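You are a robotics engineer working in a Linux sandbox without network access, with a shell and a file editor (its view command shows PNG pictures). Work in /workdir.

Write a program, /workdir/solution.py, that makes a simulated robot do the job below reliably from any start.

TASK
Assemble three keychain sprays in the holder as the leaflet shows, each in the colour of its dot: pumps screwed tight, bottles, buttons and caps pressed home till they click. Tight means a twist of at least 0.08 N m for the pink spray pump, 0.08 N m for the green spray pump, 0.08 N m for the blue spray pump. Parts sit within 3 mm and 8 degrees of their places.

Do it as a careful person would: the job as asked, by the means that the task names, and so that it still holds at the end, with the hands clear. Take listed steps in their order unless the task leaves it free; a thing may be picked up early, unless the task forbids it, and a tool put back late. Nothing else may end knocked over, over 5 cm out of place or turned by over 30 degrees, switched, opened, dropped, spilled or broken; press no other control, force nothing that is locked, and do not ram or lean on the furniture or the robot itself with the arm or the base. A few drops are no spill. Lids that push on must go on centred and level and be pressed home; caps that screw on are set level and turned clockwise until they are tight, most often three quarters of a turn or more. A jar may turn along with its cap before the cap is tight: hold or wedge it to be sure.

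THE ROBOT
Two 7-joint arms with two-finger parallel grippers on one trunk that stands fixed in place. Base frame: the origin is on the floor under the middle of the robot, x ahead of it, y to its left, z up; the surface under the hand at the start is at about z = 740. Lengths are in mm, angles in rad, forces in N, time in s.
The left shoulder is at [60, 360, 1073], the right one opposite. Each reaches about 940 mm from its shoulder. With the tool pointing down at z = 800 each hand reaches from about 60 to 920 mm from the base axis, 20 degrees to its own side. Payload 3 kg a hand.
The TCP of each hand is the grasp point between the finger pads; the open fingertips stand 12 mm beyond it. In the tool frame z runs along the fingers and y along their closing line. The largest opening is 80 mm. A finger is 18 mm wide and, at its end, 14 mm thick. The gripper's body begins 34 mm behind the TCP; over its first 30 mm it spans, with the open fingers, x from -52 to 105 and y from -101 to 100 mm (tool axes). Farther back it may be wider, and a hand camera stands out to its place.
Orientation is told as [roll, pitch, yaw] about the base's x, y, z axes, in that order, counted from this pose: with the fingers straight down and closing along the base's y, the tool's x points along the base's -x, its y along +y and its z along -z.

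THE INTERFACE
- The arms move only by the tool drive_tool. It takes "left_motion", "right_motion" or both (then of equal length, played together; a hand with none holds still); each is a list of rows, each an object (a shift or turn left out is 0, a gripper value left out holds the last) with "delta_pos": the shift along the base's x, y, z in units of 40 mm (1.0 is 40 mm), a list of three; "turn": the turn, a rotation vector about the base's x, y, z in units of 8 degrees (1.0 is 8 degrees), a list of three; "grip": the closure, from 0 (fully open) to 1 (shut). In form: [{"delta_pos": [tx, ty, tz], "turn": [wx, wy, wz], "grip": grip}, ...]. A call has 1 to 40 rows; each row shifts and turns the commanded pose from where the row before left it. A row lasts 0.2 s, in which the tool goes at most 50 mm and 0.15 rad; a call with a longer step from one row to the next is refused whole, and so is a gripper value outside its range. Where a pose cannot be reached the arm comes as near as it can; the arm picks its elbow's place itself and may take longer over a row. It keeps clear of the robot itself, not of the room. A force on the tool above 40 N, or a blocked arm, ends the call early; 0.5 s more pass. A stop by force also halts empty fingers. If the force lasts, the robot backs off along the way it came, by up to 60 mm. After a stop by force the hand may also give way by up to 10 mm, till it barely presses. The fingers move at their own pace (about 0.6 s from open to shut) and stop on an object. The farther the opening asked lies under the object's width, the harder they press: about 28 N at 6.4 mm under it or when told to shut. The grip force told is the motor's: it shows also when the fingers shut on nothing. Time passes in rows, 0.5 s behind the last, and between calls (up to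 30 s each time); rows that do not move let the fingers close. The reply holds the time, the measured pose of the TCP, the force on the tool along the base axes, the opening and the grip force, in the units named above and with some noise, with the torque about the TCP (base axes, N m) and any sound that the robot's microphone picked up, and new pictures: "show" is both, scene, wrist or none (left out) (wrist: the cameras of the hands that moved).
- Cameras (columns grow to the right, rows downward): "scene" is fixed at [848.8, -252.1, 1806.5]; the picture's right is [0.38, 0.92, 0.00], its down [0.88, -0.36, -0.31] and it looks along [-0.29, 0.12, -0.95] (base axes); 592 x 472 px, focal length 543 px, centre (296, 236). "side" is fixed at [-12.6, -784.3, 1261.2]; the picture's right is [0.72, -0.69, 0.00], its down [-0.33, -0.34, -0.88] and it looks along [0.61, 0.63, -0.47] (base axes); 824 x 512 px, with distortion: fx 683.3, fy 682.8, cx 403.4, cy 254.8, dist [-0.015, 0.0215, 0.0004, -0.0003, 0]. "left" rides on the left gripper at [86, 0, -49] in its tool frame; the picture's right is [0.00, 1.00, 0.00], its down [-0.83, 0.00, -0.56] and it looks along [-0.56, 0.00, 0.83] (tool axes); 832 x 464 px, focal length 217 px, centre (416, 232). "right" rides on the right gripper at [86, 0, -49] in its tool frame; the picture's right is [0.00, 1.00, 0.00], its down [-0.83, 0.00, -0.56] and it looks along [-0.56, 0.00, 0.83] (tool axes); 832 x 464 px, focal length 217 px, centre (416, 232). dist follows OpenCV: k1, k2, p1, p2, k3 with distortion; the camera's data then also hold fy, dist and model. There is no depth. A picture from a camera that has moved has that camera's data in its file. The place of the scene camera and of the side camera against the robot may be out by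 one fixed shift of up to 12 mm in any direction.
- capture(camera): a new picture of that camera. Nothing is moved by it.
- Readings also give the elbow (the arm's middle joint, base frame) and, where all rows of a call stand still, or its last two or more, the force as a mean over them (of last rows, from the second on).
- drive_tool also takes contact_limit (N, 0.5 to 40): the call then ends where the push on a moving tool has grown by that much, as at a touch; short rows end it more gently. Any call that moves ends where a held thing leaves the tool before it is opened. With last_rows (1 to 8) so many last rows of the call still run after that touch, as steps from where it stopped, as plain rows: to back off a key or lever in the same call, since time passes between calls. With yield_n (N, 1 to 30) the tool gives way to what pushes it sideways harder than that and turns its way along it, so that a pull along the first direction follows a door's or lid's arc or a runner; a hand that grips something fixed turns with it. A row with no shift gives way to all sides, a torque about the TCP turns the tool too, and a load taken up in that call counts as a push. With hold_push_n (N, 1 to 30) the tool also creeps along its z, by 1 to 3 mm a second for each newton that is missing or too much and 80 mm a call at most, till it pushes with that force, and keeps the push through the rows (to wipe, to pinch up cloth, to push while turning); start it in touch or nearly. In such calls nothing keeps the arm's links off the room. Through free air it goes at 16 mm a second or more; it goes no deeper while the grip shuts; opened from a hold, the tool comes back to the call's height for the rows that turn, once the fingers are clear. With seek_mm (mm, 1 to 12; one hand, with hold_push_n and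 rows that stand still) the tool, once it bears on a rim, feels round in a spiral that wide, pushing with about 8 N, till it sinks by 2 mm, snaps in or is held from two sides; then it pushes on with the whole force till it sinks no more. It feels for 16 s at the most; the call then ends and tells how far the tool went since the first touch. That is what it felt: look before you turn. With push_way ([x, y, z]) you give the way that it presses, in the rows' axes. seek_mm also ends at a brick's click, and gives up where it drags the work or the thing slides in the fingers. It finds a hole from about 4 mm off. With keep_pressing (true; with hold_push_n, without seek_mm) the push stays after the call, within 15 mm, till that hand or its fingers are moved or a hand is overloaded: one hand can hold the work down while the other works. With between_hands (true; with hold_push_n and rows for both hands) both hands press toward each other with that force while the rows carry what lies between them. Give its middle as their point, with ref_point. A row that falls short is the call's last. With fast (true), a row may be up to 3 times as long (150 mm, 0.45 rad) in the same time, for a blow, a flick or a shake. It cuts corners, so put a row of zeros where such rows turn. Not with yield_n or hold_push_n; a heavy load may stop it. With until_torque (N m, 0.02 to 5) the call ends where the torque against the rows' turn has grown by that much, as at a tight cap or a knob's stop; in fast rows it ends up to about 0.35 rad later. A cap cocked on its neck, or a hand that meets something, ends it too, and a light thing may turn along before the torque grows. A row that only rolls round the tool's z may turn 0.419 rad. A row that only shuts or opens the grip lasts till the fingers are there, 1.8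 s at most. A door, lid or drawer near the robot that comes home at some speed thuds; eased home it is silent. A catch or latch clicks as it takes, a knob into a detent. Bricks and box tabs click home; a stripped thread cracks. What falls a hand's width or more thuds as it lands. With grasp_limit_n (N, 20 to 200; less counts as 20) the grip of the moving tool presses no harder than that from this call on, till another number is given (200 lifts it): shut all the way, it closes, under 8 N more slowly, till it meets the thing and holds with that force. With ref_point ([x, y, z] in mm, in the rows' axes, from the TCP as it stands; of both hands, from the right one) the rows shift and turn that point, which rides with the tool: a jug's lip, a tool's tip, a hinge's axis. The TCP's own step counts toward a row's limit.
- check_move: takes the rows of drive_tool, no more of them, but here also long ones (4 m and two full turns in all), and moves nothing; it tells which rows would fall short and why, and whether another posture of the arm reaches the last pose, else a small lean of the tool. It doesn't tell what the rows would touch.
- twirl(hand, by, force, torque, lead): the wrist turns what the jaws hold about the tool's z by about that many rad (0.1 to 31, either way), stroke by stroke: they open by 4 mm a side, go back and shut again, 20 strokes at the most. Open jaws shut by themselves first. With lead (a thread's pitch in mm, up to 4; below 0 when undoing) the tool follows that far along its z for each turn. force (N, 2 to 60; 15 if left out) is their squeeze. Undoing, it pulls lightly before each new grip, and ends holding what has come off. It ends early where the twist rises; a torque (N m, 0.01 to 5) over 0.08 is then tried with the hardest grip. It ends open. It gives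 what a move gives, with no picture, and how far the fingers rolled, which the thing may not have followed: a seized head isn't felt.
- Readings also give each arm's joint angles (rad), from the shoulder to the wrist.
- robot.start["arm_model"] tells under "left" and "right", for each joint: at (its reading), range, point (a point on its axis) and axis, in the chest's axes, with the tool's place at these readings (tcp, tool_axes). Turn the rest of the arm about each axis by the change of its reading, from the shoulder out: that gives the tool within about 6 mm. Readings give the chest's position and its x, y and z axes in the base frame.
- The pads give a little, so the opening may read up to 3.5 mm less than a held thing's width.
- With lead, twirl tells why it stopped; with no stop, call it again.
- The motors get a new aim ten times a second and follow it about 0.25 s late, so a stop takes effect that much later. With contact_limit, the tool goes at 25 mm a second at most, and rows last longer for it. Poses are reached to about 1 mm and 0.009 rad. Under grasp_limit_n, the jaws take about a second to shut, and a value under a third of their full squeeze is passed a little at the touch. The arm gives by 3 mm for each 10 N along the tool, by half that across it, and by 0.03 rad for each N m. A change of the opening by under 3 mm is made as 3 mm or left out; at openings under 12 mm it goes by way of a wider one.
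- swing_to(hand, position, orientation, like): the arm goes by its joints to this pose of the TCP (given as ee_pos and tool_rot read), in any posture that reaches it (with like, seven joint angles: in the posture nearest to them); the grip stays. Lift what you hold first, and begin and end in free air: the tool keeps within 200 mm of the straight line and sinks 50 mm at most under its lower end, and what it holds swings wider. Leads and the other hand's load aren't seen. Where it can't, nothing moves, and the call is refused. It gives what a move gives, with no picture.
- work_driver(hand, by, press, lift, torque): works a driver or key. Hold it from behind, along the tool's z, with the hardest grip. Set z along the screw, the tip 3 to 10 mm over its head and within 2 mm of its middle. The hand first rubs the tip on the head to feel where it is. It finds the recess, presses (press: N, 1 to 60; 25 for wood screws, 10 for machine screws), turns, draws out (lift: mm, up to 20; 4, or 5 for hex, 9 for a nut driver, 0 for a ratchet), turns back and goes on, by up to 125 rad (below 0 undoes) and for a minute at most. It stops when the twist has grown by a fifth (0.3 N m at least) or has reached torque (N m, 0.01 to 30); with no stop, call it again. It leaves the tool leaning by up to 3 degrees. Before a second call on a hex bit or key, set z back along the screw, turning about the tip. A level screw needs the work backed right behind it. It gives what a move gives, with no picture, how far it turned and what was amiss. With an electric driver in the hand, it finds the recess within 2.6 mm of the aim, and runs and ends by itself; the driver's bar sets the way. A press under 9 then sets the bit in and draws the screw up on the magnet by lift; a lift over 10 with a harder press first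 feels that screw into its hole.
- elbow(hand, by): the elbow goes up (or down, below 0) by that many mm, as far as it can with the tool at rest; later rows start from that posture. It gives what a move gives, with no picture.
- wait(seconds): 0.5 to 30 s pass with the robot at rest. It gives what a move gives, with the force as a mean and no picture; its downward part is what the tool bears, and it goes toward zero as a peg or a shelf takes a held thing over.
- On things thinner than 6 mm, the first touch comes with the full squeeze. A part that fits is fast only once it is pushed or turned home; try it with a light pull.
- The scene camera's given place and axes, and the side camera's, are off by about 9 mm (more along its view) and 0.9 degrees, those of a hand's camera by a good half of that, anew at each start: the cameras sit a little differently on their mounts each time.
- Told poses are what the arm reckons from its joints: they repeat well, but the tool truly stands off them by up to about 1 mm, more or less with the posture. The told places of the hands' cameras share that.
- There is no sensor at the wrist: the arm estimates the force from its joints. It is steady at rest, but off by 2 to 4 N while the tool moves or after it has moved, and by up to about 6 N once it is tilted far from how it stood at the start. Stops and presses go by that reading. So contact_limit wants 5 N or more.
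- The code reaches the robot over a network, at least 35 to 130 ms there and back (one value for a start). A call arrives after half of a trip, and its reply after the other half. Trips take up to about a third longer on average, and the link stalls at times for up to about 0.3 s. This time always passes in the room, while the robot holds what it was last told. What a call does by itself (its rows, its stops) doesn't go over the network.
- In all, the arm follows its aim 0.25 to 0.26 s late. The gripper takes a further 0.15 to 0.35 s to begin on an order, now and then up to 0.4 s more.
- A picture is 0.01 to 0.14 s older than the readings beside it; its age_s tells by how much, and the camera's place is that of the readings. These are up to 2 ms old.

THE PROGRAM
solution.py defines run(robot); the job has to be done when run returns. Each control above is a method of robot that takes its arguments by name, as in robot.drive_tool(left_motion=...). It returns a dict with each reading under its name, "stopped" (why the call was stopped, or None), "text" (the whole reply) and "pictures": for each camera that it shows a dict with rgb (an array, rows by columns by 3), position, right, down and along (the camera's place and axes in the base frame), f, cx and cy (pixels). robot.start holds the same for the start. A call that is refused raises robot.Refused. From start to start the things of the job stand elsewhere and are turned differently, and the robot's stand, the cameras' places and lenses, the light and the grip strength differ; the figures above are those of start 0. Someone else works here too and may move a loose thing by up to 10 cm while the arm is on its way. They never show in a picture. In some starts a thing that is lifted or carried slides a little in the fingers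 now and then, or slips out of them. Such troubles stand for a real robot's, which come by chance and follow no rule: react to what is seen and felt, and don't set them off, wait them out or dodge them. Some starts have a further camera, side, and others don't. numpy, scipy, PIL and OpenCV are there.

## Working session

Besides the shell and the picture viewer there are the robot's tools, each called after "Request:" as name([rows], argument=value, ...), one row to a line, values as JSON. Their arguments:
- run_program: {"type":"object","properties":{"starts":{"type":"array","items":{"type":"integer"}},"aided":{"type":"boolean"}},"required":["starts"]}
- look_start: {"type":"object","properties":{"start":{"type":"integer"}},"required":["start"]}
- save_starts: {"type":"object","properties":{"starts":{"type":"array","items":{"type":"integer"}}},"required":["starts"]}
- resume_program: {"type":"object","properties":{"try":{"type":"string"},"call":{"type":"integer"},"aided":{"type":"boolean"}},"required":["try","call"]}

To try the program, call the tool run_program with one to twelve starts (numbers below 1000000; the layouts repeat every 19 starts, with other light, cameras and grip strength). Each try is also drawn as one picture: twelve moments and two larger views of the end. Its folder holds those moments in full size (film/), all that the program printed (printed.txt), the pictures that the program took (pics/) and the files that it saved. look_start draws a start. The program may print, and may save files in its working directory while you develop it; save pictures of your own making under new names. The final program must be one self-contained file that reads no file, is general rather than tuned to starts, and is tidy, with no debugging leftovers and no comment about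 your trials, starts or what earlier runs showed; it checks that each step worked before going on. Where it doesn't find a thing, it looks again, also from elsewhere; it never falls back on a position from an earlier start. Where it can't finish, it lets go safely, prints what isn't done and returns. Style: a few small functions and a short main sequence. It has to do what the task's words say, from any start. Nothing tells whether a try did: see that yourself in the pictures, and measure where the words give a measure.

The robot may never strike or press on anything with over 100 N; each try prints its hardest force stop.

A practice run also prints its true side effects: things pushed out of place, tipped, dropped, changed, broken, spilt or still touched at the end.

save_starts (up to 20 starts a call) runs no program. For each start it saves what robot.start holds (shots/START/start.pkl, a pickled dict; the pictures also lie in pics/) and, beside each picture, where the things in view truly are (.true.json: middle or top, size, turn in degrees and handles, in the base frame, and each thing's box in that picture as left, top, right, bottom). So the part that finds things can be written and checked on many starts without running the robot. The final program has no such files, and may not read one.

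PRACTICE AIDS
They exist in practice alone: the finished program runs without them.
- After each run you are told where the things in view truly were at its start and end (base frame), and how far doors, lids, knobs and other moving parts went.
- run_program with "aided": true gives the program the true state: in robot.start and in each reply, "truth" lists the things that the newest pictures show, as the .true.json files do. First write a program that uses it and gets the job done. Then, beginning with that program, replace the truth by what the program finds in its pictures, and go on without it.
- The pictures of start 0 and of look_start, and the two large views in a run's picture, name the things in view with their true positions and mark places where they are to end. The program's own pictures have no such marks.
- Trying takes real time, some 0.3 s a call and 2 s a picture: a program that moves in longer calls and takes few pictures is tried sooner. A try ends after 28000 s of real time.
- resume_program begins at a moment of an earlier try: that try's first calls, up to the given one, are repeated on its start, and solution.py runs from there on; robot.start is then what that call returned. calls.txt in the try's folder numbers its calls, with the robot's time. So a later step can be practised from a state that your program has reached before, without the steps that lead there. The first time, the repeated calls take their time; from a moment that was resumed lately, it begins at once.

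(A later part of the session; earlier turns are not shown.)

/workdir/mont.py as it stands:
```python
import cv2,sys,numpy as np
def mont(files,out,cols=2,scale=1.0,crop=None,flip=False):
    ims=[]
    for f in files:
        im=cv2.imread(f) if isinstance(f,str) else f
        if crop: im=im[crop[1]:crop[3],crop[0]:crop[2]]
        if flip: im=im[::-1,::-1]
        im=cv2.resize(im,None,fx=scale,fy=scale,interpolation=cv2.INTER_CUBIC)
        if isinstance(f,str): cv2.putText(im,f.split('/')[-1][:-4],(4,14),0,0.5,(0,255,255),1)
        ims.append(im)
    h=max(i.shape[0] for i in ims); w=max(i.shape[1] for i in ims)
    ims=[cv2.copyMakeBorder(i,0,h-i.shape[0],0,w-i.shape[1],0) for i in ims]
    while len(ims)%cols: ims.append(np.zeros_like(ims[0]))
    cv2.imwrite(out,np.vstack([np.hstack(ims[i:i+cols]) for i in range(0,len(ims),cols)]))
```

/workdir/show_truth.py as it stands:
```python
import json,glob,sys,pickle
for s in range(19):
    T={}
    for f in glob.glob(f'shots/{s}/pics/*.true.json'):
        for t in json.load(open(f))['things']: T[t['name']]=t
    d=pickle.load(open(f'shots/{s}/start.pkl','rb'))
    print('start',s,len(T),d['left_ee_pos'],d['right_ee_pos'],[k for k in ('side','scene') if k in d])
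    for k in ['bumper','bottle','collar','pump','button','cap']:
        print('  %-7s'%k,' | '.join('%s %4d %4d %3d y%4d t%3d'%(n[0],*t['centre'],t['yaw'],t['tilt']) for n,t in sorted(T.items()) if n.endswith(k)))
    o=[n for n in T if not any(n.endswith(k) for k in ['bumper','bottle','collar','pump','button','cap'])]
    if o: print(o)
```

View /workdir/start0/pics/000_scene.png

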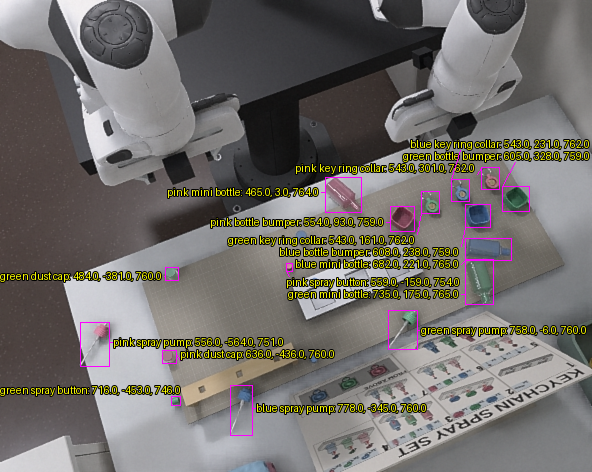

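```bash
cd /workdir && python show_truth.py | head -150; python - <<'E'
import pickle
from mont import mont
for s in (0,4,12,15):
    L=pickle.load(open(f'runs/008_start{s}/log.pkl','rb'))
    mont([l['pic']['rgb'][...,::-1].copy() for l in L],f'v/sv{s}.png',cols=3,scale=0.75)
E
```

```text
start 0 16 [498.8, 142.3, 1006.4] [448.0, -276.1, 1096.6] []
  bumper  b  608  238 759 y -13 t  0 | g  605  328 759 y -78 t  0 | p  554   93 759 y-150 t  0
  bottle  b  682  221 765 y  57 t 90 | g  735  175 765 y -11 t 90 | p  465    3 764 y-180 t 81
  collar  b  543  231 762 y 180 t  0 | g  543  161 762 y-180 t  0 | p  543  301 762 y 180 t  0
  pump    b  778 -345 760 y -47 t 90 | g  758   -6 760 y -66 t 90 | p  556 -564 751 y-139 t 89
  button  g  716 -453 746 y 178 t 90 | p  559 -159 754 y -73 t  0
  cap     g  484 -381 760 y 144 t  0 | p  636 -436 760 y 125 t  0
start 1 16 [602.5, 114.0, 1031.3] [563.3, -350.1, 1068.9] []
  bumper  b  497 -107 759 y -64 t  0 | g  611  170 759 y  74 t  0 | p  699  248 759 y   5 t  0
  bottle  b  529  352 765 y 102 t 90 | g  453  385 757 y  86 t 90 | p  595  342 765 y  82 t 90
  collar  b  493  231 762 y-180 t  0 | g  493  161 762 y-180 t  0 | p  493  301 762 y-180 t  0
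  pump    b  528 -263 760 y  26 t 90 | g  684   -2 760 y  19 t 90 | p  433 -252 760 y 147 t 90
  button  g  447 -430 754 y-158 t  0 | p  652 -146 754 y -46 t  0
  cap     g  514   15 760 y  93 t  0 | p  606 -257 760 y 151 t  0
start 2 16 [684.7, 139.0, 1048.7] [605.6, -290.8, 1050.6] []
  bumper  b  468   42 757 y-170 t 20 | g  628  371 756 y  85 t 15 | p  667  210 759 y-160 t  0
  bottle  b  745  172 765 y 167 t 90 | g  617  300 765 y-173 t 90 | p  725  -63 765 y-176 t 90
  collar  b  543  231 762 y-180 t  0 | g  543  161 762 y-180 t  0 | p  543  301 762 y-180 t  0
  pump    b  498 -175 760 y -56 t 90 | g  739 -450 752 y 164 t 90 | p  665 -508 751 y 125 t 87
  button  g  668 -218 754 y  13 t  0 | p  775 -402 746 y-128 t  0
  cap     g  531 -455 752 y-161 t  0 | p  656 -280 760 y -43 t  0
start 3 16 [549.7, 277.4, 1006.9] [477.1, -199.5, 1051.0] []
  bumper  b  713  391 759 y-139 t  0 | g  616  413 759 y -76 t  0 | p  489   89 759 y  56 t  0
  bottle  b  646  257 765 y 102 t 90 | g  438  264 765 y -73 t 90 | p  706  208 765 y -90 t 90
  collar  b  493  331 762 y-180 t  0 | g  493  261 762 y-180 t  0 | p  493  401 762 y-180 t  0
  pump    b  605 -354 752 y 115 t 90 | g  701   58 760 y 110 t 90 | p  468  -99 760 y  40 t 90
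  button  g  570 -102 754 y-165 t  0 | p  522 -246 754 y  99 t  0
  cap     g  432   74 760 y -27 t  0 | p  526 -122 760 y  78 t  0
start 4 16 [462.4, 330.8, 1067.9] [609.3, -115.9, 988.9] []
  bumper  b  640  293 759 y-100 t  0 | g  630  373 759 y -89 t  0 | p  464  511 758 y-178 t 25
  bottle  b  617  220 765 y-116 t 90 | g  403  498 765 y -39 t 90 | p  358  404 761 y-180 t102
  collar  b  443  381 762 y-180 t  0 | g  443  311 762 y-180 t  0 | p  443  451 762 y-180 t  0
  pump    b  465   -2 764 y 161 t 98 | g  428 -127 760 y 154 t 90 | p  634 -296 760 y  74 t 90
  button  g  639  -31 754 y  52 t  0 | p  376   31 754 y -47 t  0
  cap     g  528 -129 760 y -40 t  0 | p  468 -321 751 y -10 t 90
start 5 16 [673.8, 127.9, 1038.6] [549.3, -414.1, 1066.9] []
  bumper  b  614  -42 759 y-107 t  0 | g  423   79 759 y  52 t  0 | p  628   72 759 y  20 t  0
  bottle  b  504  194 765 y-164 t 90 | g  639  159 765 y  11 t 90 | p  409  144 765 y -65 t 90
  collar  b  443  281 762 y-180 t  0 | g  443  211 762 y-180 t  0 | p  443  351 762 y-180 t  0
  pump    b  399  -77 760 y-144 t 90 | g  567 -173 760 y -88 t 90 | p  497 -277 758 y   0 t 83
  button  g  448 -281 754 y-137 t  0 | p  447  -71 754 y -26 t  0
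  cap     g  498 -175 760 y-179 t  0 | p  449 -137 760 y  41 t  0
start 6 16 [533.8, 173.2, 992.9] [570.7, -317.6, 1011.3] []
  bumper  b  710   49 759 y 171 t  0 | g  640  197 759 y -64 t  0 | p  556   -6 759 y  37 t  0
  bottle  b  736  330 765 y  64 t 90 | g  745  -24 765 y-176 t 90 | p  664  310 765 y -29 t 90
  collar  b  543  231 762 y-180 t  0 | g  543  161 762 y-180 t  0 | p  543  301 762 y-180 t  0
  pump    b  508 -408 760 y  32 t 90 | g  664 -216 760 y-167 t 90 | p  473 -258 751 y-154 t 89
  button  g  496 -122 754 y -62 t  0 | p  754 -147 754 y 137 t  0
  cap     g  559 -206 760 y  72 t  0 | p  482   53 760 y  77 t  0
start 7 16 [651.8, 187.6, 1019.5] [530.9, -339.8, 1066.2] []
  bumper  b  439   48 759 y -93 t  0 | g  674    6 759 y  86 t  0 | p  505   35 759 y-149 t  0
  bottle  b  561  199 765 y -93 t 90 | g  686   95 765 y -13 t 90 | p  513   99 765 y  19 t 90
  collar  b  493  231 762 y 180 t  0 | g  493  161 762 y-180 t  0 | p  493  301 762 y 180 t  0
  pump    b  677 -143 760 y  54 t 90 | g  500  -22 760 y 129 t 90 | p  636 -228 760 y 128 t 90
  button  g  476 -195 754 y-119 t  0 | p  452   -2 754 y  48 t  0
  cap     g  515 -381 760 y -80 t  0 | p  697 -191 760 y -12 t  0
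start 8 16 [641.9, 111.3, 1032.3] [532.8, -348.2, 1083.6] []
  bumper  b  739 -120 759 y 155 t  0 | g  689  270 759 y -15 t  0 | p  727  143 759 y 105 t  0
  bottle  b  804  304 757 y -17 t 90 | g  482  323 765 y-164 t 90 | p  478  104 765 y 177 t 90
  collar  b  543  231 762 y-180 t  0 | g  543  161 762 y-180 t  0 | p  543  301 762 y 180 t  0
  pump    b  459 -274 751 y-171 t 89 | g  549  -49 760 y 101 t 90 | p  630 -436 760 y -85 t 90
  button  g  554 -268 754 y  94 t  0 | p  540 -195 754 y  -9 t  0
  cap     g  562 -401 760 y  30 t  0 | p  744 -172 760 y   5 t  0
start 9 16 [596.0, 234.4, 1028.4] [529.0, -188.0, 1034.5] []
  bumper  b  657  184 759 y -37 t  0 | g  676  267 759 y -84 t  0 | p  476  415 757 y-174 t 18
  bottle  b  458   99 765 y  51 t 90 | g  666   35 765 y  32 t 90 | p  452  -31 765 y-137 t 90
  collar  b  493  281 762 y-180 t  0 | g  493  211 762 y-180 t  0 | p  493  351 762 y 180 t  0
  pump    b  362 -149 752 y  23 t 90 | g  706  -34 763 y-172 t 96 | p  707 -102 760 y  75 t 90
  button  g  541 -366 754 y 175 t  0 | p  651  -60 754 y 175 t  0
  cap     g  662 -123 760 y -98 t  0 | p  443 -341 760 y -54 t  0
start 10 16 [589.4, 117.8, 1040.7] [479.9, -285.2, 1087.8] []
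  bumper  b  706  272 759 y  56 t  0 | g  713  387 759 y  52 t  0 | p  568   30 759 y  30 t  0
  bottle  b  548  162 765 y 171 t 90 | g  800    3 765 y -93 t 90 | p  782  404 765 y  94 t 90
  collar  b  593  281 762 y-180 t  0 | g  593  211 762 y-180 t  0 | p  593  351 762 y-180 t  0
  pump    b  772 -102 760 y -66 t 90 | g  598  -51 760 y  61 t 90 | p  517 -232 751 y 161 t 89
  button  g  605 -378 754 y 134 t  0 | p  622 -107 754 y -89 t  0
  cap     g  688 -356 760 y-159 t  0 | p  740 -168 760 y-108 t  0
start 11 16 [457.6, 354.1, 989.0] [653.1, -134.3, 1058.0] []
  bumper  b  811  352 759 y -63 t  0 | g  567  137 759 y  -7 t  0 | p  771  453 759 y -17 t  0
  bottle  b  773   90 765 y 144 t 90 | g  746  271 765 y-157 t 90 | p  526  242 765 y 179 t 90
  collar  b  593  331 762 y-180 t  0 | g  593  261 762 y-180 t  0 | p  593  401 762 y 180 t  0
  pump    b  636 -163 760 y 152 t 90 | g  714 -402 751 y-138 t 89 | p  485 -307 751 y-161 t 89
  button  g  813 -117 754 y -57 t  0 | p  626   33 754 y -36 t  0
  cap     g  557 -133 760 y-117 t  0 | p  595   67 760 y   8 t  0
start 12 16 [567.6, 246.6, 1032.2] [590.6, -350.0, 1093.3] []
  bumper  b  719  -14 759 y  79 t  0 | g  552  120 759 y -33 t  0 | p  547  420 756 y  95 t 15
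  bottle  b  774  382 763 y   0 t106 | g  620  366 765 y -51 t 90 | p  710  276 765 y -49 t 90
  collar  b  543  281 762 y-180 t  0 | g  543  211 762 y-180 t  0 | p  543  351 762 y-180 t  0
  pump    b  600 -150 760 y 102 t 90 | g  560   37 760 y 138 t 90 | p  652 -419 751 y -92 t 89
  button  g  665 -160 754 y-126 t  0 | p  451 -375 746 y-138 t180
  cap     g  567 -235 760 y -84 t  0 | p  485   84 760 y -44 t  0
start 13 16 [554.2, 138.4, 1080.8] [554.2, -264.6, 1036.3] []
  bumper  b  642  115 759 y -13 t  0 | g  583  276 759 y  15 t  0 | p  622  389 759 y-158 t  0
  bottle  b  511  224 765 y-102 t 90 | g  368  316 764 y-180 t 83 | p  658   23 765 y  22 t 90
  collar  b  443  281 762 y-180 t  0 | g  443  211 762 y-180 t  0 | p  443  351 762 y-180 t  0
  pump    b  521 -388 760 y-140 t 90 | g  394 -398 760 y-167 t 90 | p  387 -152 760 y 151 t 90
  button  g  565 -367 754 y -95 t  0 | p  585 -198 754 y 144 t  0
  cap     g  625 -123 760 y 151 t  0 | p  493 -304 760 y -19 t  0
start 14 16 [559.4, 124.6, 1018.7] [546.3, -396.0, 1005.4] []
  bumper  b  740  113 759 y  24 t  0 | g  561   75 759 y  -9 t  0 | p  465   40 757 y-162 t 17
  bottle  b  565  420 762 y  91 t107 | g  655  414 764 y  90 t 81 | p  481  393 765 y 165 t 90
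  collar  b  543  281 762 y-180 t  0 | g  543  211 762 y-180 t  0 | p  543  351 762 y-180 t  0
  pump    b  478 -266 752 y -37 t 90 | g  570 -197 760 y  14 t 90 | p  532 -104 760 y 114 t 90
  button  g  615 -304 754 y  61 t  0 | p  493 -150 754 y 108 t  0
  cap     g  690 -376 760 y-159 t  0 | p  776 -314 752 y 137 t  0
start 15 16 [638.4, 199.1, 1012.2] [552.8, -348.7, 1038.6] []
  bumper  b  559  -29 759 y -36 t  0 | g  558  140 759 y-104 t  0 | p  526   37 759 y 111 t  0
  bottle  b  849  264 757 y  17 t 90 | g  681  296 765 y  25 t 90 | p  604   72 765 y 110 t 90
  collar  b  593  281 762 y-180 t  0 | g  593  211 762 y-180 t  0 | p  593  351 762 y-180 t  0
  pump    b  620 -313 760 y 123 t 90 | g  744 -399 760 y-158 t 90 | p  826  -96 751 y  -6 t 88
  button  g  543 -350 754 y -42 t  0 | p  587   27 754 y-136 t  0
  cap     g  503 -101 751 y -90 t 90 | p  757 -134 760 y 166 t  0
start 16 16 [581.1, 363.7, 1045.5] [554.0, -138.6, 1079.1] []
  bumper  b  692  190 759 y  -4 t  0 | g  421  270 758 y-129 t 21 | p  428  488 759 y 172 t  0
  bottle  b  458  199 765 y 142 t 90 | g  480  502 765 y  85 t 90 | p  669   30 765 y 166 t 90
  collar  b  493  381 762 y 180 t  0 | g  493  311 762 y-180 t  0 | p  493  451 762 y 180 t  0
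  pump    b  456  -49 760 y 127 t 90 | g  618 -266 760 y 146 t 90 | p  577 -120 760 y  52 t 90
  button  g  722  -82 747 y -88 t 92 | p  457 -183 754 y 120 t  0
  cap     g  665 -291 760 y-147 t  0 | p  457  146 760 y -87 t  0
start 17 16 [488.3, 282.2, 1094.2] [522.7, -241.3, 1089.4] []
  bumper  b  515  279 757 y 109 t 16 | g  520  176 758 y 123 t 20 | p  823  265 757 y 174 t 19
  bottle  b  835  341 761 y   0 t 96 | g  725  338 765 y  73 t 90 | p  675  191 765 y -32 t 90
  collar  b  593  281 762 y-180 t  0 | g  593  211 762 y-180 t  0 | p  593  351 762 y-180 t  0
  pump    b  740 -324 760 y-175 t 90 | g  761  121 760 y 160 t 90 | p  561  -82 760 y  92 t 90
  button  g  776 -157 754 y-177 t  0 | p  592 -235 754 y -87 t  0
  cap     g  749  -12 760 y 165 t  0 | p  638 -234 760 y   6 t  0
start 18 16 [484.6, -20.3, 1057.6] [365.0, -411.0, 1044.3] []
  bumper  b  512 -112 759 y 175 t  0 | g  544   59 759 y -21 t  0 | p  556  -15 759 y -38 t  0
  bottle  b  477  203 765 y 164 t 90 | g  731   40 765 y 115 t 90 | p  485   69 765 y  -4 t 90
  collar  b  543  231 762 y-180 t  0 | g  543  161 762 y-180 t  0 | p  543  301 762 y-180 t  0
  pump    b  544 -285 760 y 173 t 90 | g  744 -208 760 y -93 t 90 | p  747 -509 752 y 132 t 90
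  button  g  668 -414 754 y 149 t  0 | p  677 -363 754 y 148 t  0
  cap     g  736 -153 760 y  95 t  0 | p  566 -200 760 y  82 t  0
```

View /workdir/v/sv0.png

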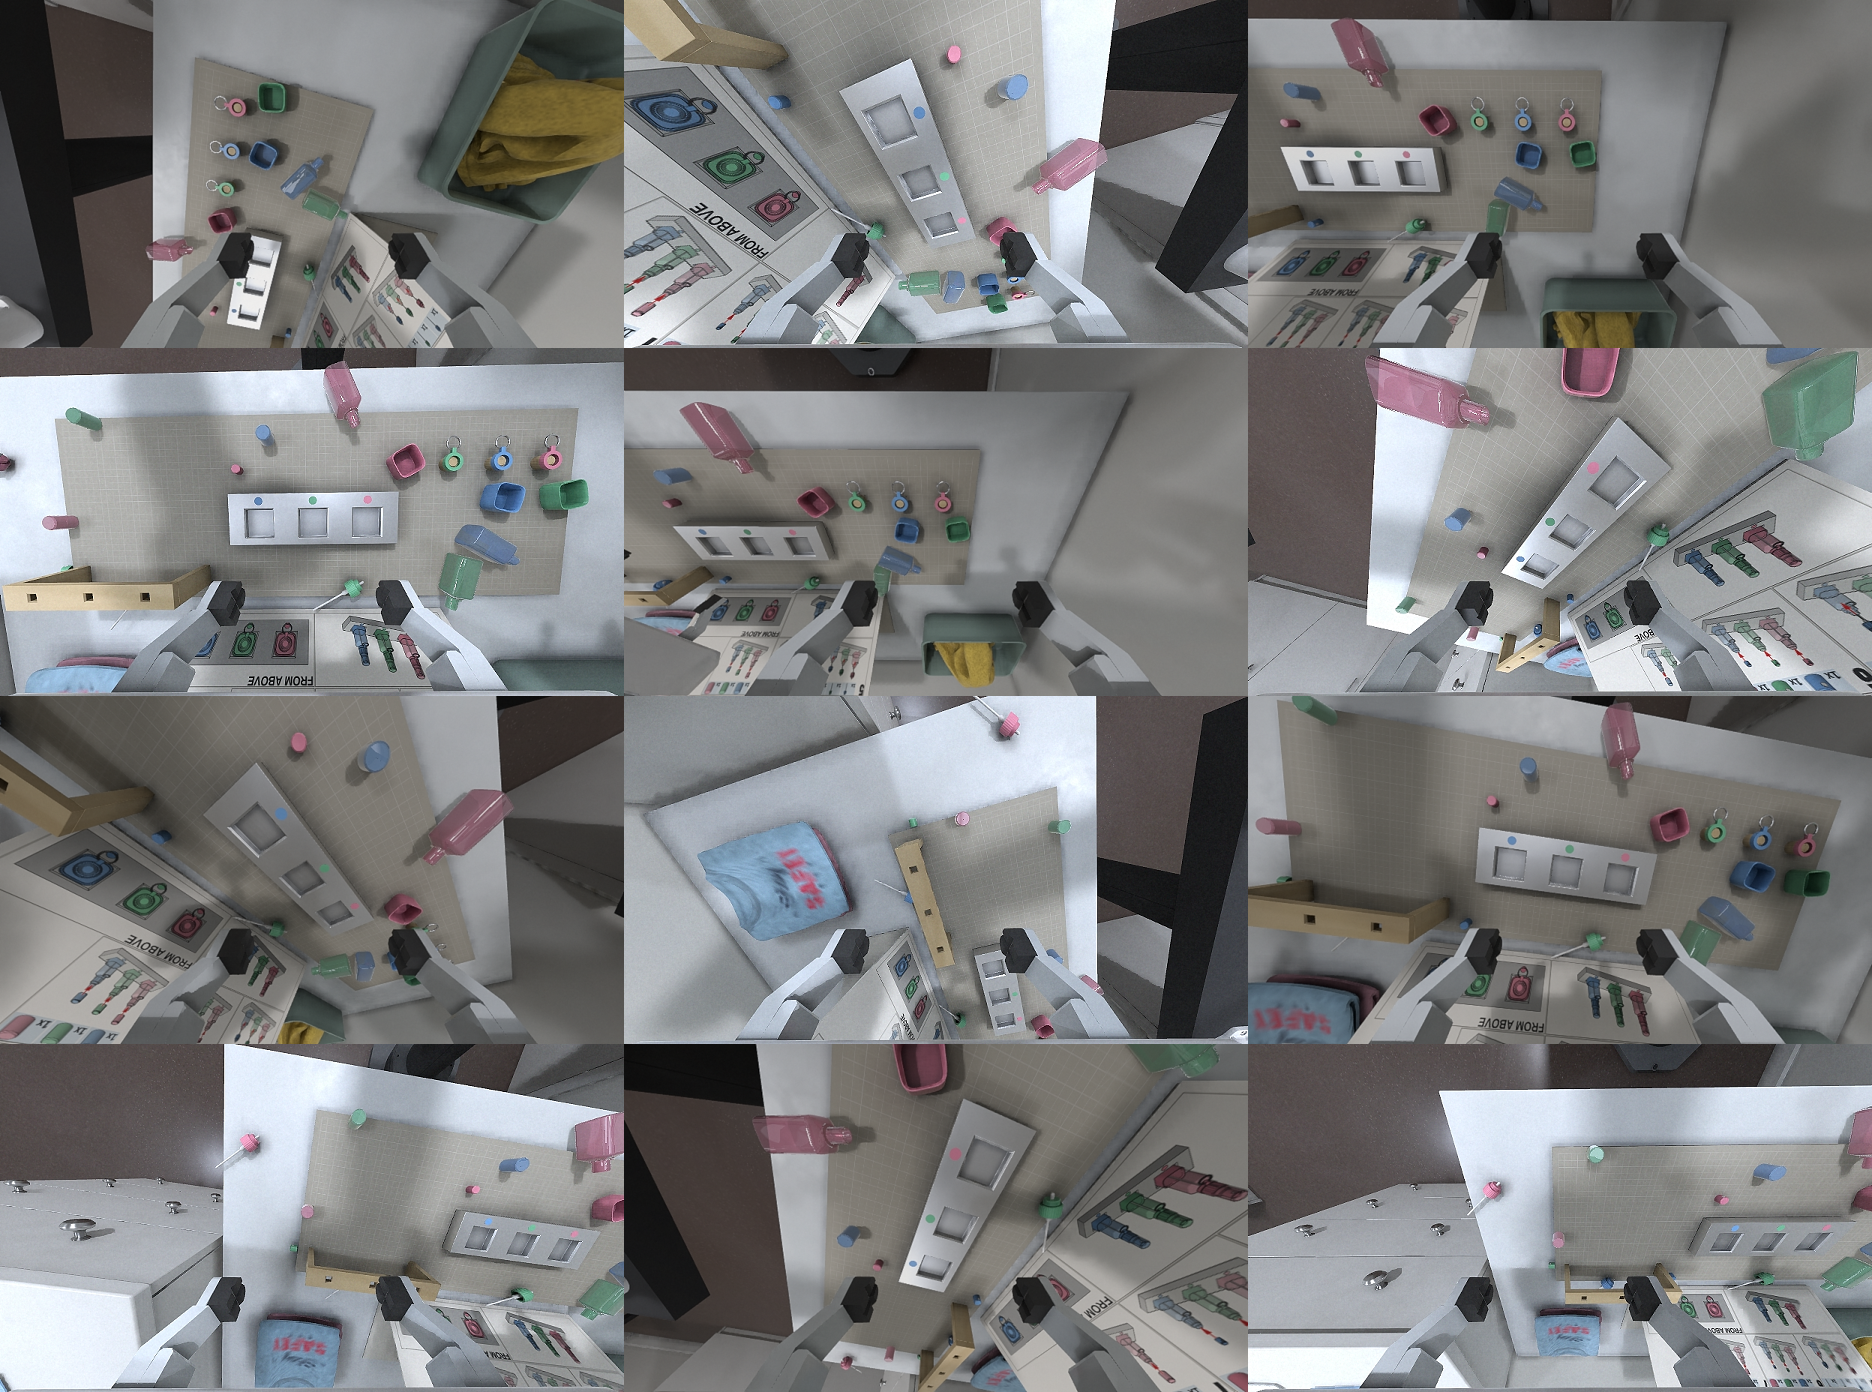

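View /workdir/v/sv15.png

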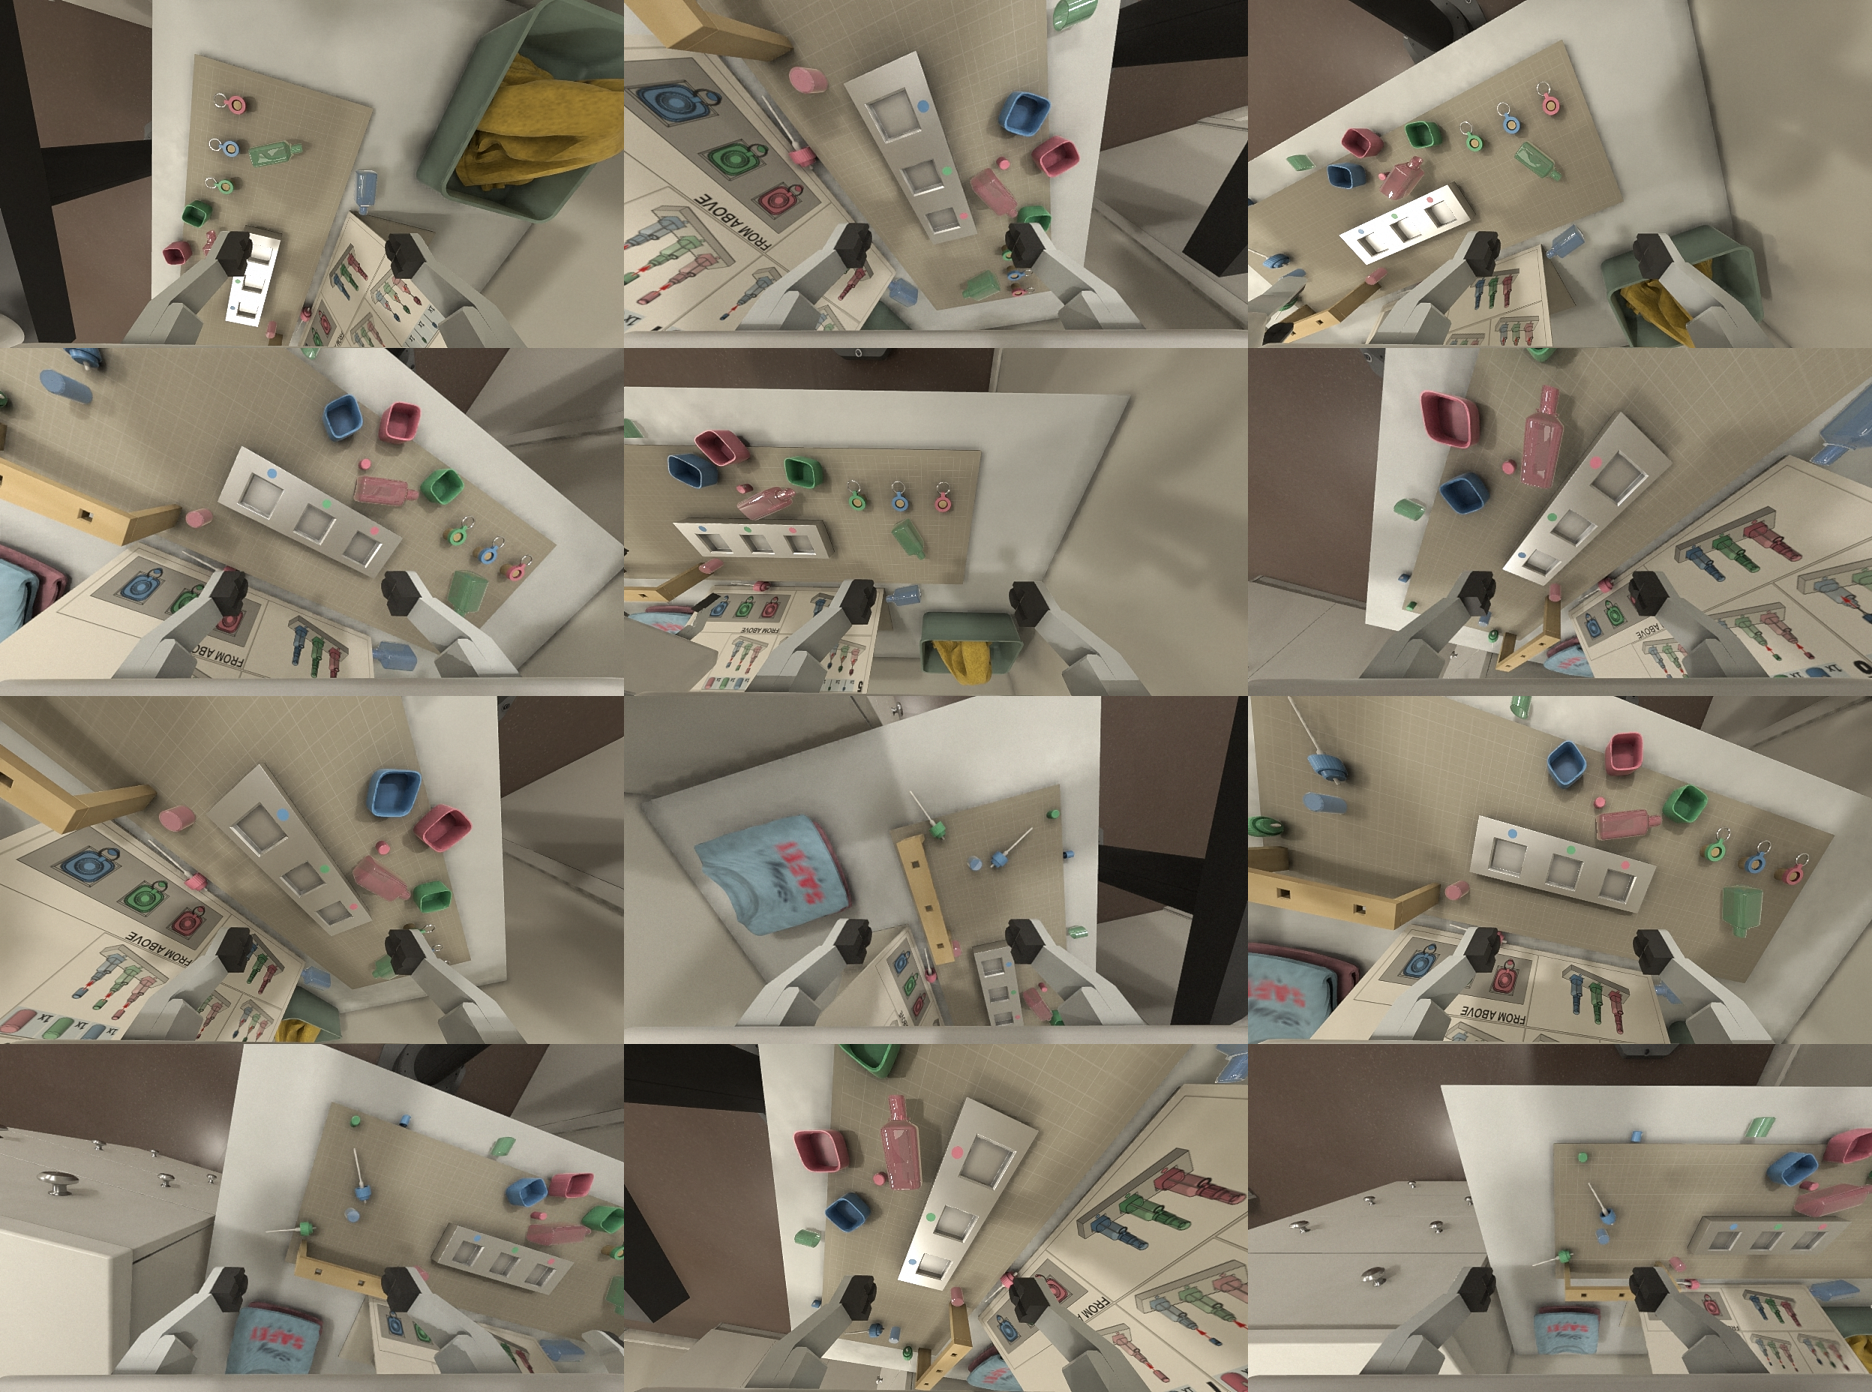

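```bash
cd /workdir && cat runs/008_start15/printed.txt | cut -c1-200 | head -12; python - <<'E'
import pickle,numpy as np,cv2
from mont import mont
ims=[]
for s in (0,4,12,15):
    L=pickle.load(open(f'runs/008_start{s}/log.pkl','rb'))
    for k in (4,9):
        im=cv2.GaussianBlur(L[k]['pic']['rgb'].astype(np.float32),(0,0),0.7)+4
        l=np.log(im); a=l[...,0]-l[...,1]; b=l[...,2]-l[...,1]
        H,_,_=np.histogram2d(b.ravel(),a.ravel(),bins=220,range=[[-1.1,1.1],[-1.1,1.1]])
        h=cv2.applyColorMap((np.log1p(H)/np.log1p(H).max()*255).astype(np.uint8),cv2.COLORMAP_INFERNO)
        h=cv2.resize(h,None,fx=2,fy=2,interpolation=0)
        for t in range(20,440,40): cv2.line(h,(t,215),(t,225),(255,255,255)); cv2.line(h,(215,t),(225,t),(255,255,255))
        cv2.putText(h,f'{s} {L[k]["cam"]}',(4,14),0,.5,(0,255,0))
        ims.append(h)
mont(ims,'v/a.png',cols=4)
d=pickle.load(open('shots/0/start.pkl','rb'))
print(d['arm_model']['left']); print(d['pictures'].keys(), {k:v for k,v in d['pictures']['scene'].items() if k!='rgb'})
E
```

```text
3.4 None [-0. -1. -0.] [ 0. -1.  1.] [311.0, 332.0, 1280.0] [303.1, -255.9, 1264.0]
6.2 None [ 21. -19.   0.] [-27.  -9. -14.] [306.1, 345.0, 1287.0] [347.0, -205.0, 1090.0]
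9.2 None [-1. -0. -0.] [-0.  1.  0.] [177.0, 357.8, 1378.1] [272.2, -196.9, 1261.1]
13.8 None [ 0. -0.  1.] [-0.  2.  0.] [282.8, 221.9, 1268.1] [305.0, -334.9, 1287.0]
16.7 None [-21.  -6.  -9.] [14. 11.  1.] [354.2, 221.3, 1101.8] [303.0, -349.9, 1291.9]
19.5 None [-1. -2. -0.] [-1.  1.  0.] [310.9, 276.0, 1264.0] [178.1, -360.9, 1378.1]
{'at': [0.36617, -0.09058, 0.09372, 2.35358, 0.011, 0.87895, 0.45204], 'range': [[-2.86234, 2.86234], [-1.72788, 1.72788], [-2.86234, 2.86234], [0.10472, 3.03687], [-2.86234, 2.86234], [-0.57596, 3.12414], [-3.64774, 2.07694]], 'point': [[60.0, 360.0, 0.0], [60.0, 360.0, 0.0], [33.3, 370.2, 314.7], [106.9, 333.7, 322.1], [419.7, 180.7, 140.4], [419.7, 180.7, 140.4], [498.7, 142.2, 33.4]], 'axis': [[0.0, 0.0, -1.0], [0.3581, 0.9337, 0.0], [0.0845, -0.0324, -0.9959], [0.4436, 0.8962, 0.0085], [-0.6921, 0.3365, 0.6385], [0.4373, 0.8993, 0.0], [0.0007, -0.0003, 1.0]], 'slides': [False, False, False, False, False, False, False], 'tcp': [498.7, 142.3, -66.6], 'tool_axes': [[-1.0, 0.0006, 0.0007], [0.0006, 1.0, 0.0003], [-0.0007, 0.0003, -1.0]]}
dict_keys(['scene', 'right', 'left', 'side']) {'position': array([ 848.8, -252.1, 1806.5]), 'right': array([0.3812, 0.9245, 0.    ]), 'down': array([ 0.8779, -0.362 , -0.3135]), 'along': array([-0.2898,  0.1195, -0.9496]), 'f': 543.2, 'cx': 296.0, 'cy': 236.0, 'age_s': 0.108}
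```

View /workdir/v/a.png

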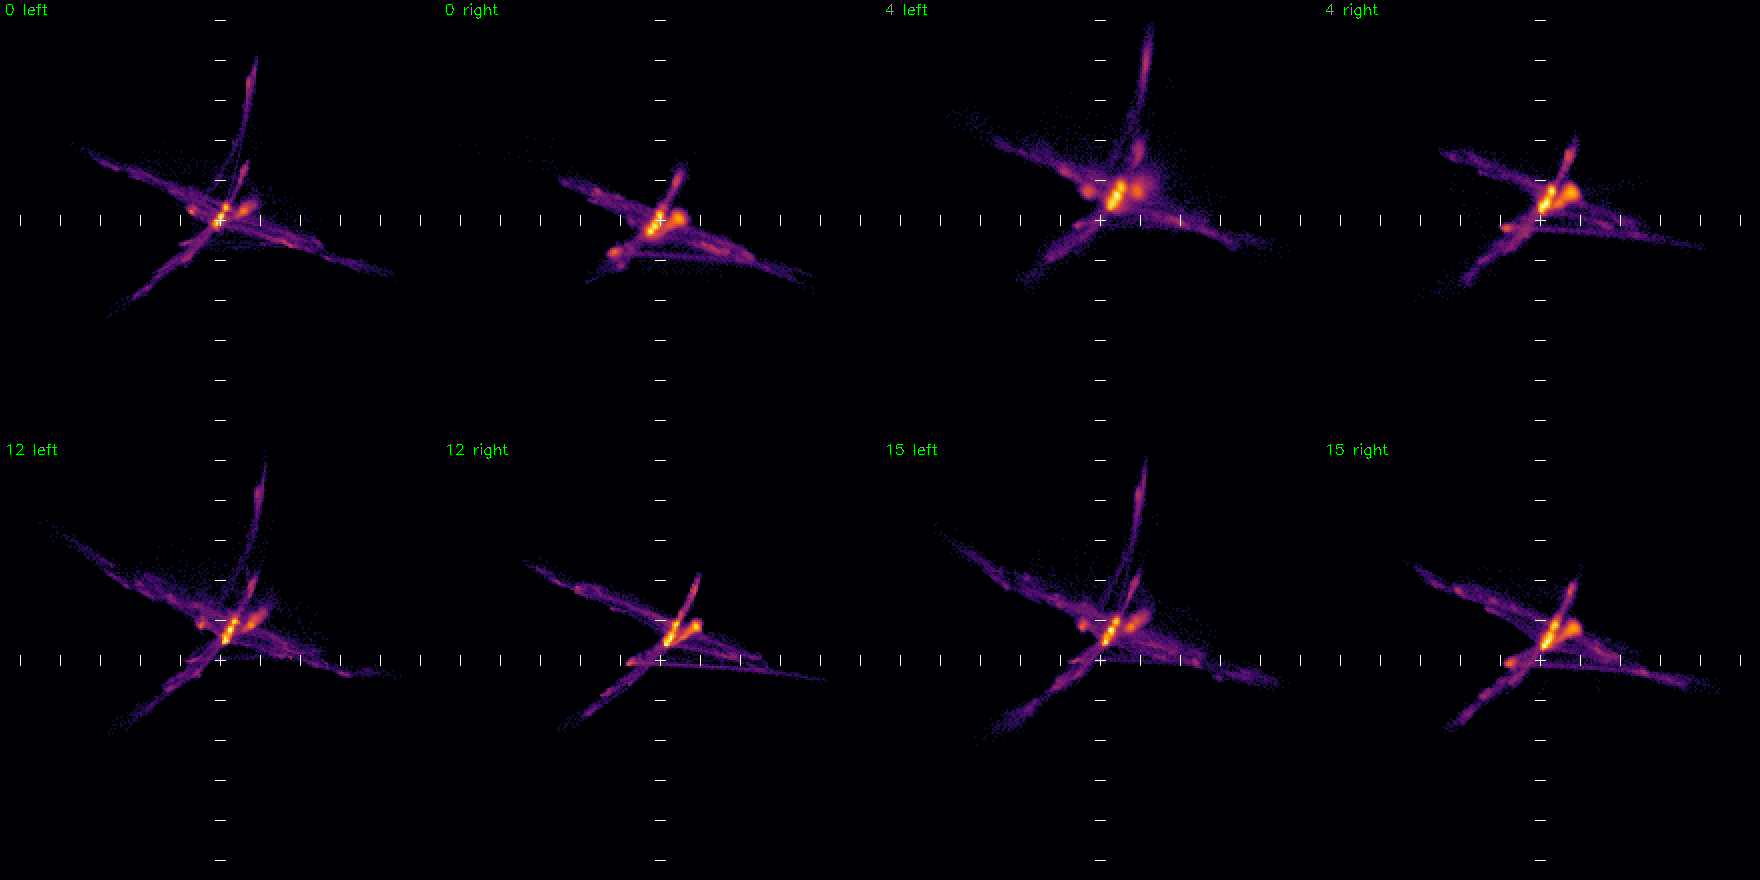

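```bash
cd /workdir && ls runs/004_start0; grep -n -i -B3 -A3 'blocked' runs/004_start0/printed.txt | cut -c1-260 | head -30; tail -5 runs/004_start0/calls.txt | cut -c1-300; cat runs/008_start15/calls.txt | cut -c1-200 | head -3; ls runs/008_start15 runs/008_start15/pics | head -40
```

```text
calls.txt
film
film.png
log.pkl
pics
printed.txt
solution.py
10-    TRUE pink bottle bumper [641.0, 37.0, 769.0] 180.0 0
11-    TRUE pink bottle bumper [641.0, 36.0, 769.0] 180.0 0
12-bottle gripped left t 20.7 [439.6, -5.8, 762.5] [ 0.  -9.  18.3] F [-2.2, 1.7, 0.4] T [-0.15, -0.27, -0.05] w 32.2 27.5 stop None {}
13:STOP stopped in row 16 (left hand): the arm was blocked (forearm on something outside); the commanded pose is now the measured one
14:meet left t 25.7 [543.2, 6.8, 909.0] [ -5.4 -40.2 -72.1] F [-2.6, -3.3, -0.7] T [0.18, -0.26, 0.21] w 32.2 27.6 stop stopped in row 16 (left hand): the arm was blocked (forearm on something outside); the commanded pose is now the measured one {}
15- right t 27.8 [560.0, -71.8, 991.9] [45.2 -0.1  0.2] F [-0.4, -2.4, 2.8] T [-0.13, 0.02, 0.01] w 48.1 0.0 stop None {}
16-    TRUE pink mini bottle [550.0, -14.0, 924.0] 98.0 50
17:STOP stopped in row 4 (left hand): the arm was blocked (forearm on something outside); the commanded pose is now the measured one
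18: right t 29.6 [561.0, -26.8, 945.2] [44.6  0.2 -0.2] F [-0.1, -1.2, 3.1] T [-0.34, -0.05, -0.08] w 48.1 0.3 stop stopped in row 4 (left hand): the arm was blocked (forearm on something outside); the commanded pose is now the measured one {}
19:B gripped right t 30.8 [563.5, -35.0, 947.0] [44.2  0.2 -0.7] F [2.6, -10.2, 6.5] T [0.01, -0.11, -0.05] w 14.5 28.2 stop stopped in row 1 (left hand): the arm was blocked (forearm on something outside); the commanded pose is now the measured one {}
20: left t 30.8 [541.3, 10.5, 905.6] [ -6.1 -40.  -70.9] F [-2.5, 8.4, -6.7] T [-0.01, 0.02, 0.19] w 32.2 27.0 stop stopped in row 1 (left hand): the arm was blocked (forearm on something outside); the commanded pose is now the measured one {}
21- right t 32.1 [561.7, -28.8, 944.4] [44.3  0.2 -0.4] F [1.4, -0.7, 1.0] T [0.04, -0.06, 0.11] w 14.0 27.9 stop None {}
22:STOP stopped in row 2 (left hand): the arm was blocked (forearm on something outside); the commanded pose is now the measured one
23-    TRUE pink mini bottle [546.0, -3.0, 918.0] 100.0 46
24:STOP stopped in row 2 (left hand): the arm was blocked; the commanded pose is now the measured one
25:STOP stopped in row 5 (left hand): the arm was blocked (forearm on something outside); the commanded pose is now the measured one
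26:STOP stopped in row 2 (left hand): the arm was blocked (forearm on something outside); the commanded pose is now the measured one
27: right t 39.4 [599.6, -18.3, 918.2] [28.1 -0.5  0.5] F [-2.2, -19.4, 10.2] T [2.28, -0.12, 0.56] w 0.0 22.1 stop stopped in row 2 (left hand): the arm was blocked (forearm on something outside); the commanded pose is now the measured one {}
28-    TRUE pink mini bottle [540.0, -46.0, 768.0] 177.0 90
29-STOP stopped in row 1 (right hand): the force on the tool changed by as much as was asked (hand on the other arm); the commanded pose now lies on the row's line, as far along as the tool got
30-    > ['the left forearm leant on something, up to 268 N', 'hardest press of base, trunk or arm so far: 258 N', 'stops so far: 7', "stopped in row 1 (right hand): the force on the tool changed by as much as was asked (hand on the other arm); the commanded p
--
43-    > ['the left forearm leant on something, up to 9 N', 'hardest press of base, trunk or arm so far: 258 N', 'stops so far: 7']
44-press right t 47.7 [605.3, -15.0, 914.9] [32.6 -0.8  1.2] F [1.8, -1.8, 8.0] T [0.14, 0.46, 0.02] w 0.0 22.3 stop None {}
45-    > ['the left forearm leant on something, up to 5 N', 'hardest press of base, trunk or arm so far: 258 N', 'stops so far: 7']
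46:STOP stopped in row 2 (left hand): the arm was blocked (hand on the other arm); the commanded pose is now the measured one
47-    TRUE pink bottle bumper [641.0, 36.0, 769.0] 180.0 0
48-    TRUE pink mini bottle [540.0, -46.0, 768.0] 177.0 90
49:STOP stopped in row 2 (left hand): the arm was blocked (forearm on something outside); the commanded pose is now the measured one
50:STOP stopped in row 3 (left hand): the arm was blocked; the commanded pose is now the measured one
51 65.9 s capture
52 68.9 s drive_tool
53 70.1 s drive_tool
54 71.1 s drive_tool
55 71.2 s capture
1 3.4 s drive_tool
2 6.2 s drive_tool
3 9.2 s drive_tool
runs/008_start15:
calls.txt
film
film.png
log.pkl
pics
printed.txt
solution.py

runs/008_start15/pics:
000_left.json
000_left.png
000_right.json
000_right.png
000_scene.json
000_scene.png
000_side.json
000_side.png
001_left.json
001_left.png
001_right.json
001_right.png
002_left.json
002_left.png
002_right.json
002_right.png
004_left.json
004_left.png
004_right.json
004_right.png
005_left.json
005_left.png
005_right.json
005_right.png
007_left.json
007_left.png
007_right.json
007_right.png
008_left.json
008_left.png
```

```bash
cd /workdir && python - <<'E'
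import pickle,numpy as np
from lib0 import *
L=pickle.load(open('runs/004_start0/log.pkl','rb'))
for l in L: print(l['tag'],l['cam'],[k for k in l['r'].keys()][:6], l['r'].get('left_joint angles'))
E
grep -n "joint\|elbow" runs/004_start0/printed.txt | cut -c1-200 | head; ls runs/004_start0/film
```

```text
leaf left ['stopped', 'text', 'taken', 'truth'] None
leaf left ['stopped', 'text', 'taken', 'truth'] None
bumper held left ['stopped', 'text', 'taken', 'truth'] None
bumper over left ['stopped', 'text', 'taken', 'truth'] None
bumper in left ['stopped', 'text', 'taken', 'truth'] None
before take right ['stopped', 'text', 'taken', 'truth'] None
before take left ['stopped', 'text', 'taken', 'truth'] None
handover side ['stopped', 'text', 'taken', 'truth'] None
bottle held right ['stopped', 'text', 'taken', 'truth'] None
bottle over right ['stopped', 'text', 'taken', 'truth'] None
touch right ['stopped', 'text', 'taken', 'truth'] None
bottle in right ['stopped', 'text', 'taken', 'truth'] None
collar over left ['stopped', 'text', 'taken', 'truth'] None
collar on left ['stopped', 'text', 'taken', 'truth'] None
00_0s.png
01_7s.png
02_14s.png
03_19s.png
04_26s.png
05_31s.png
06_44s.png
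07_50s.png
08_56s.png
09_63s.png
10_69s.png
11_71s.png
```

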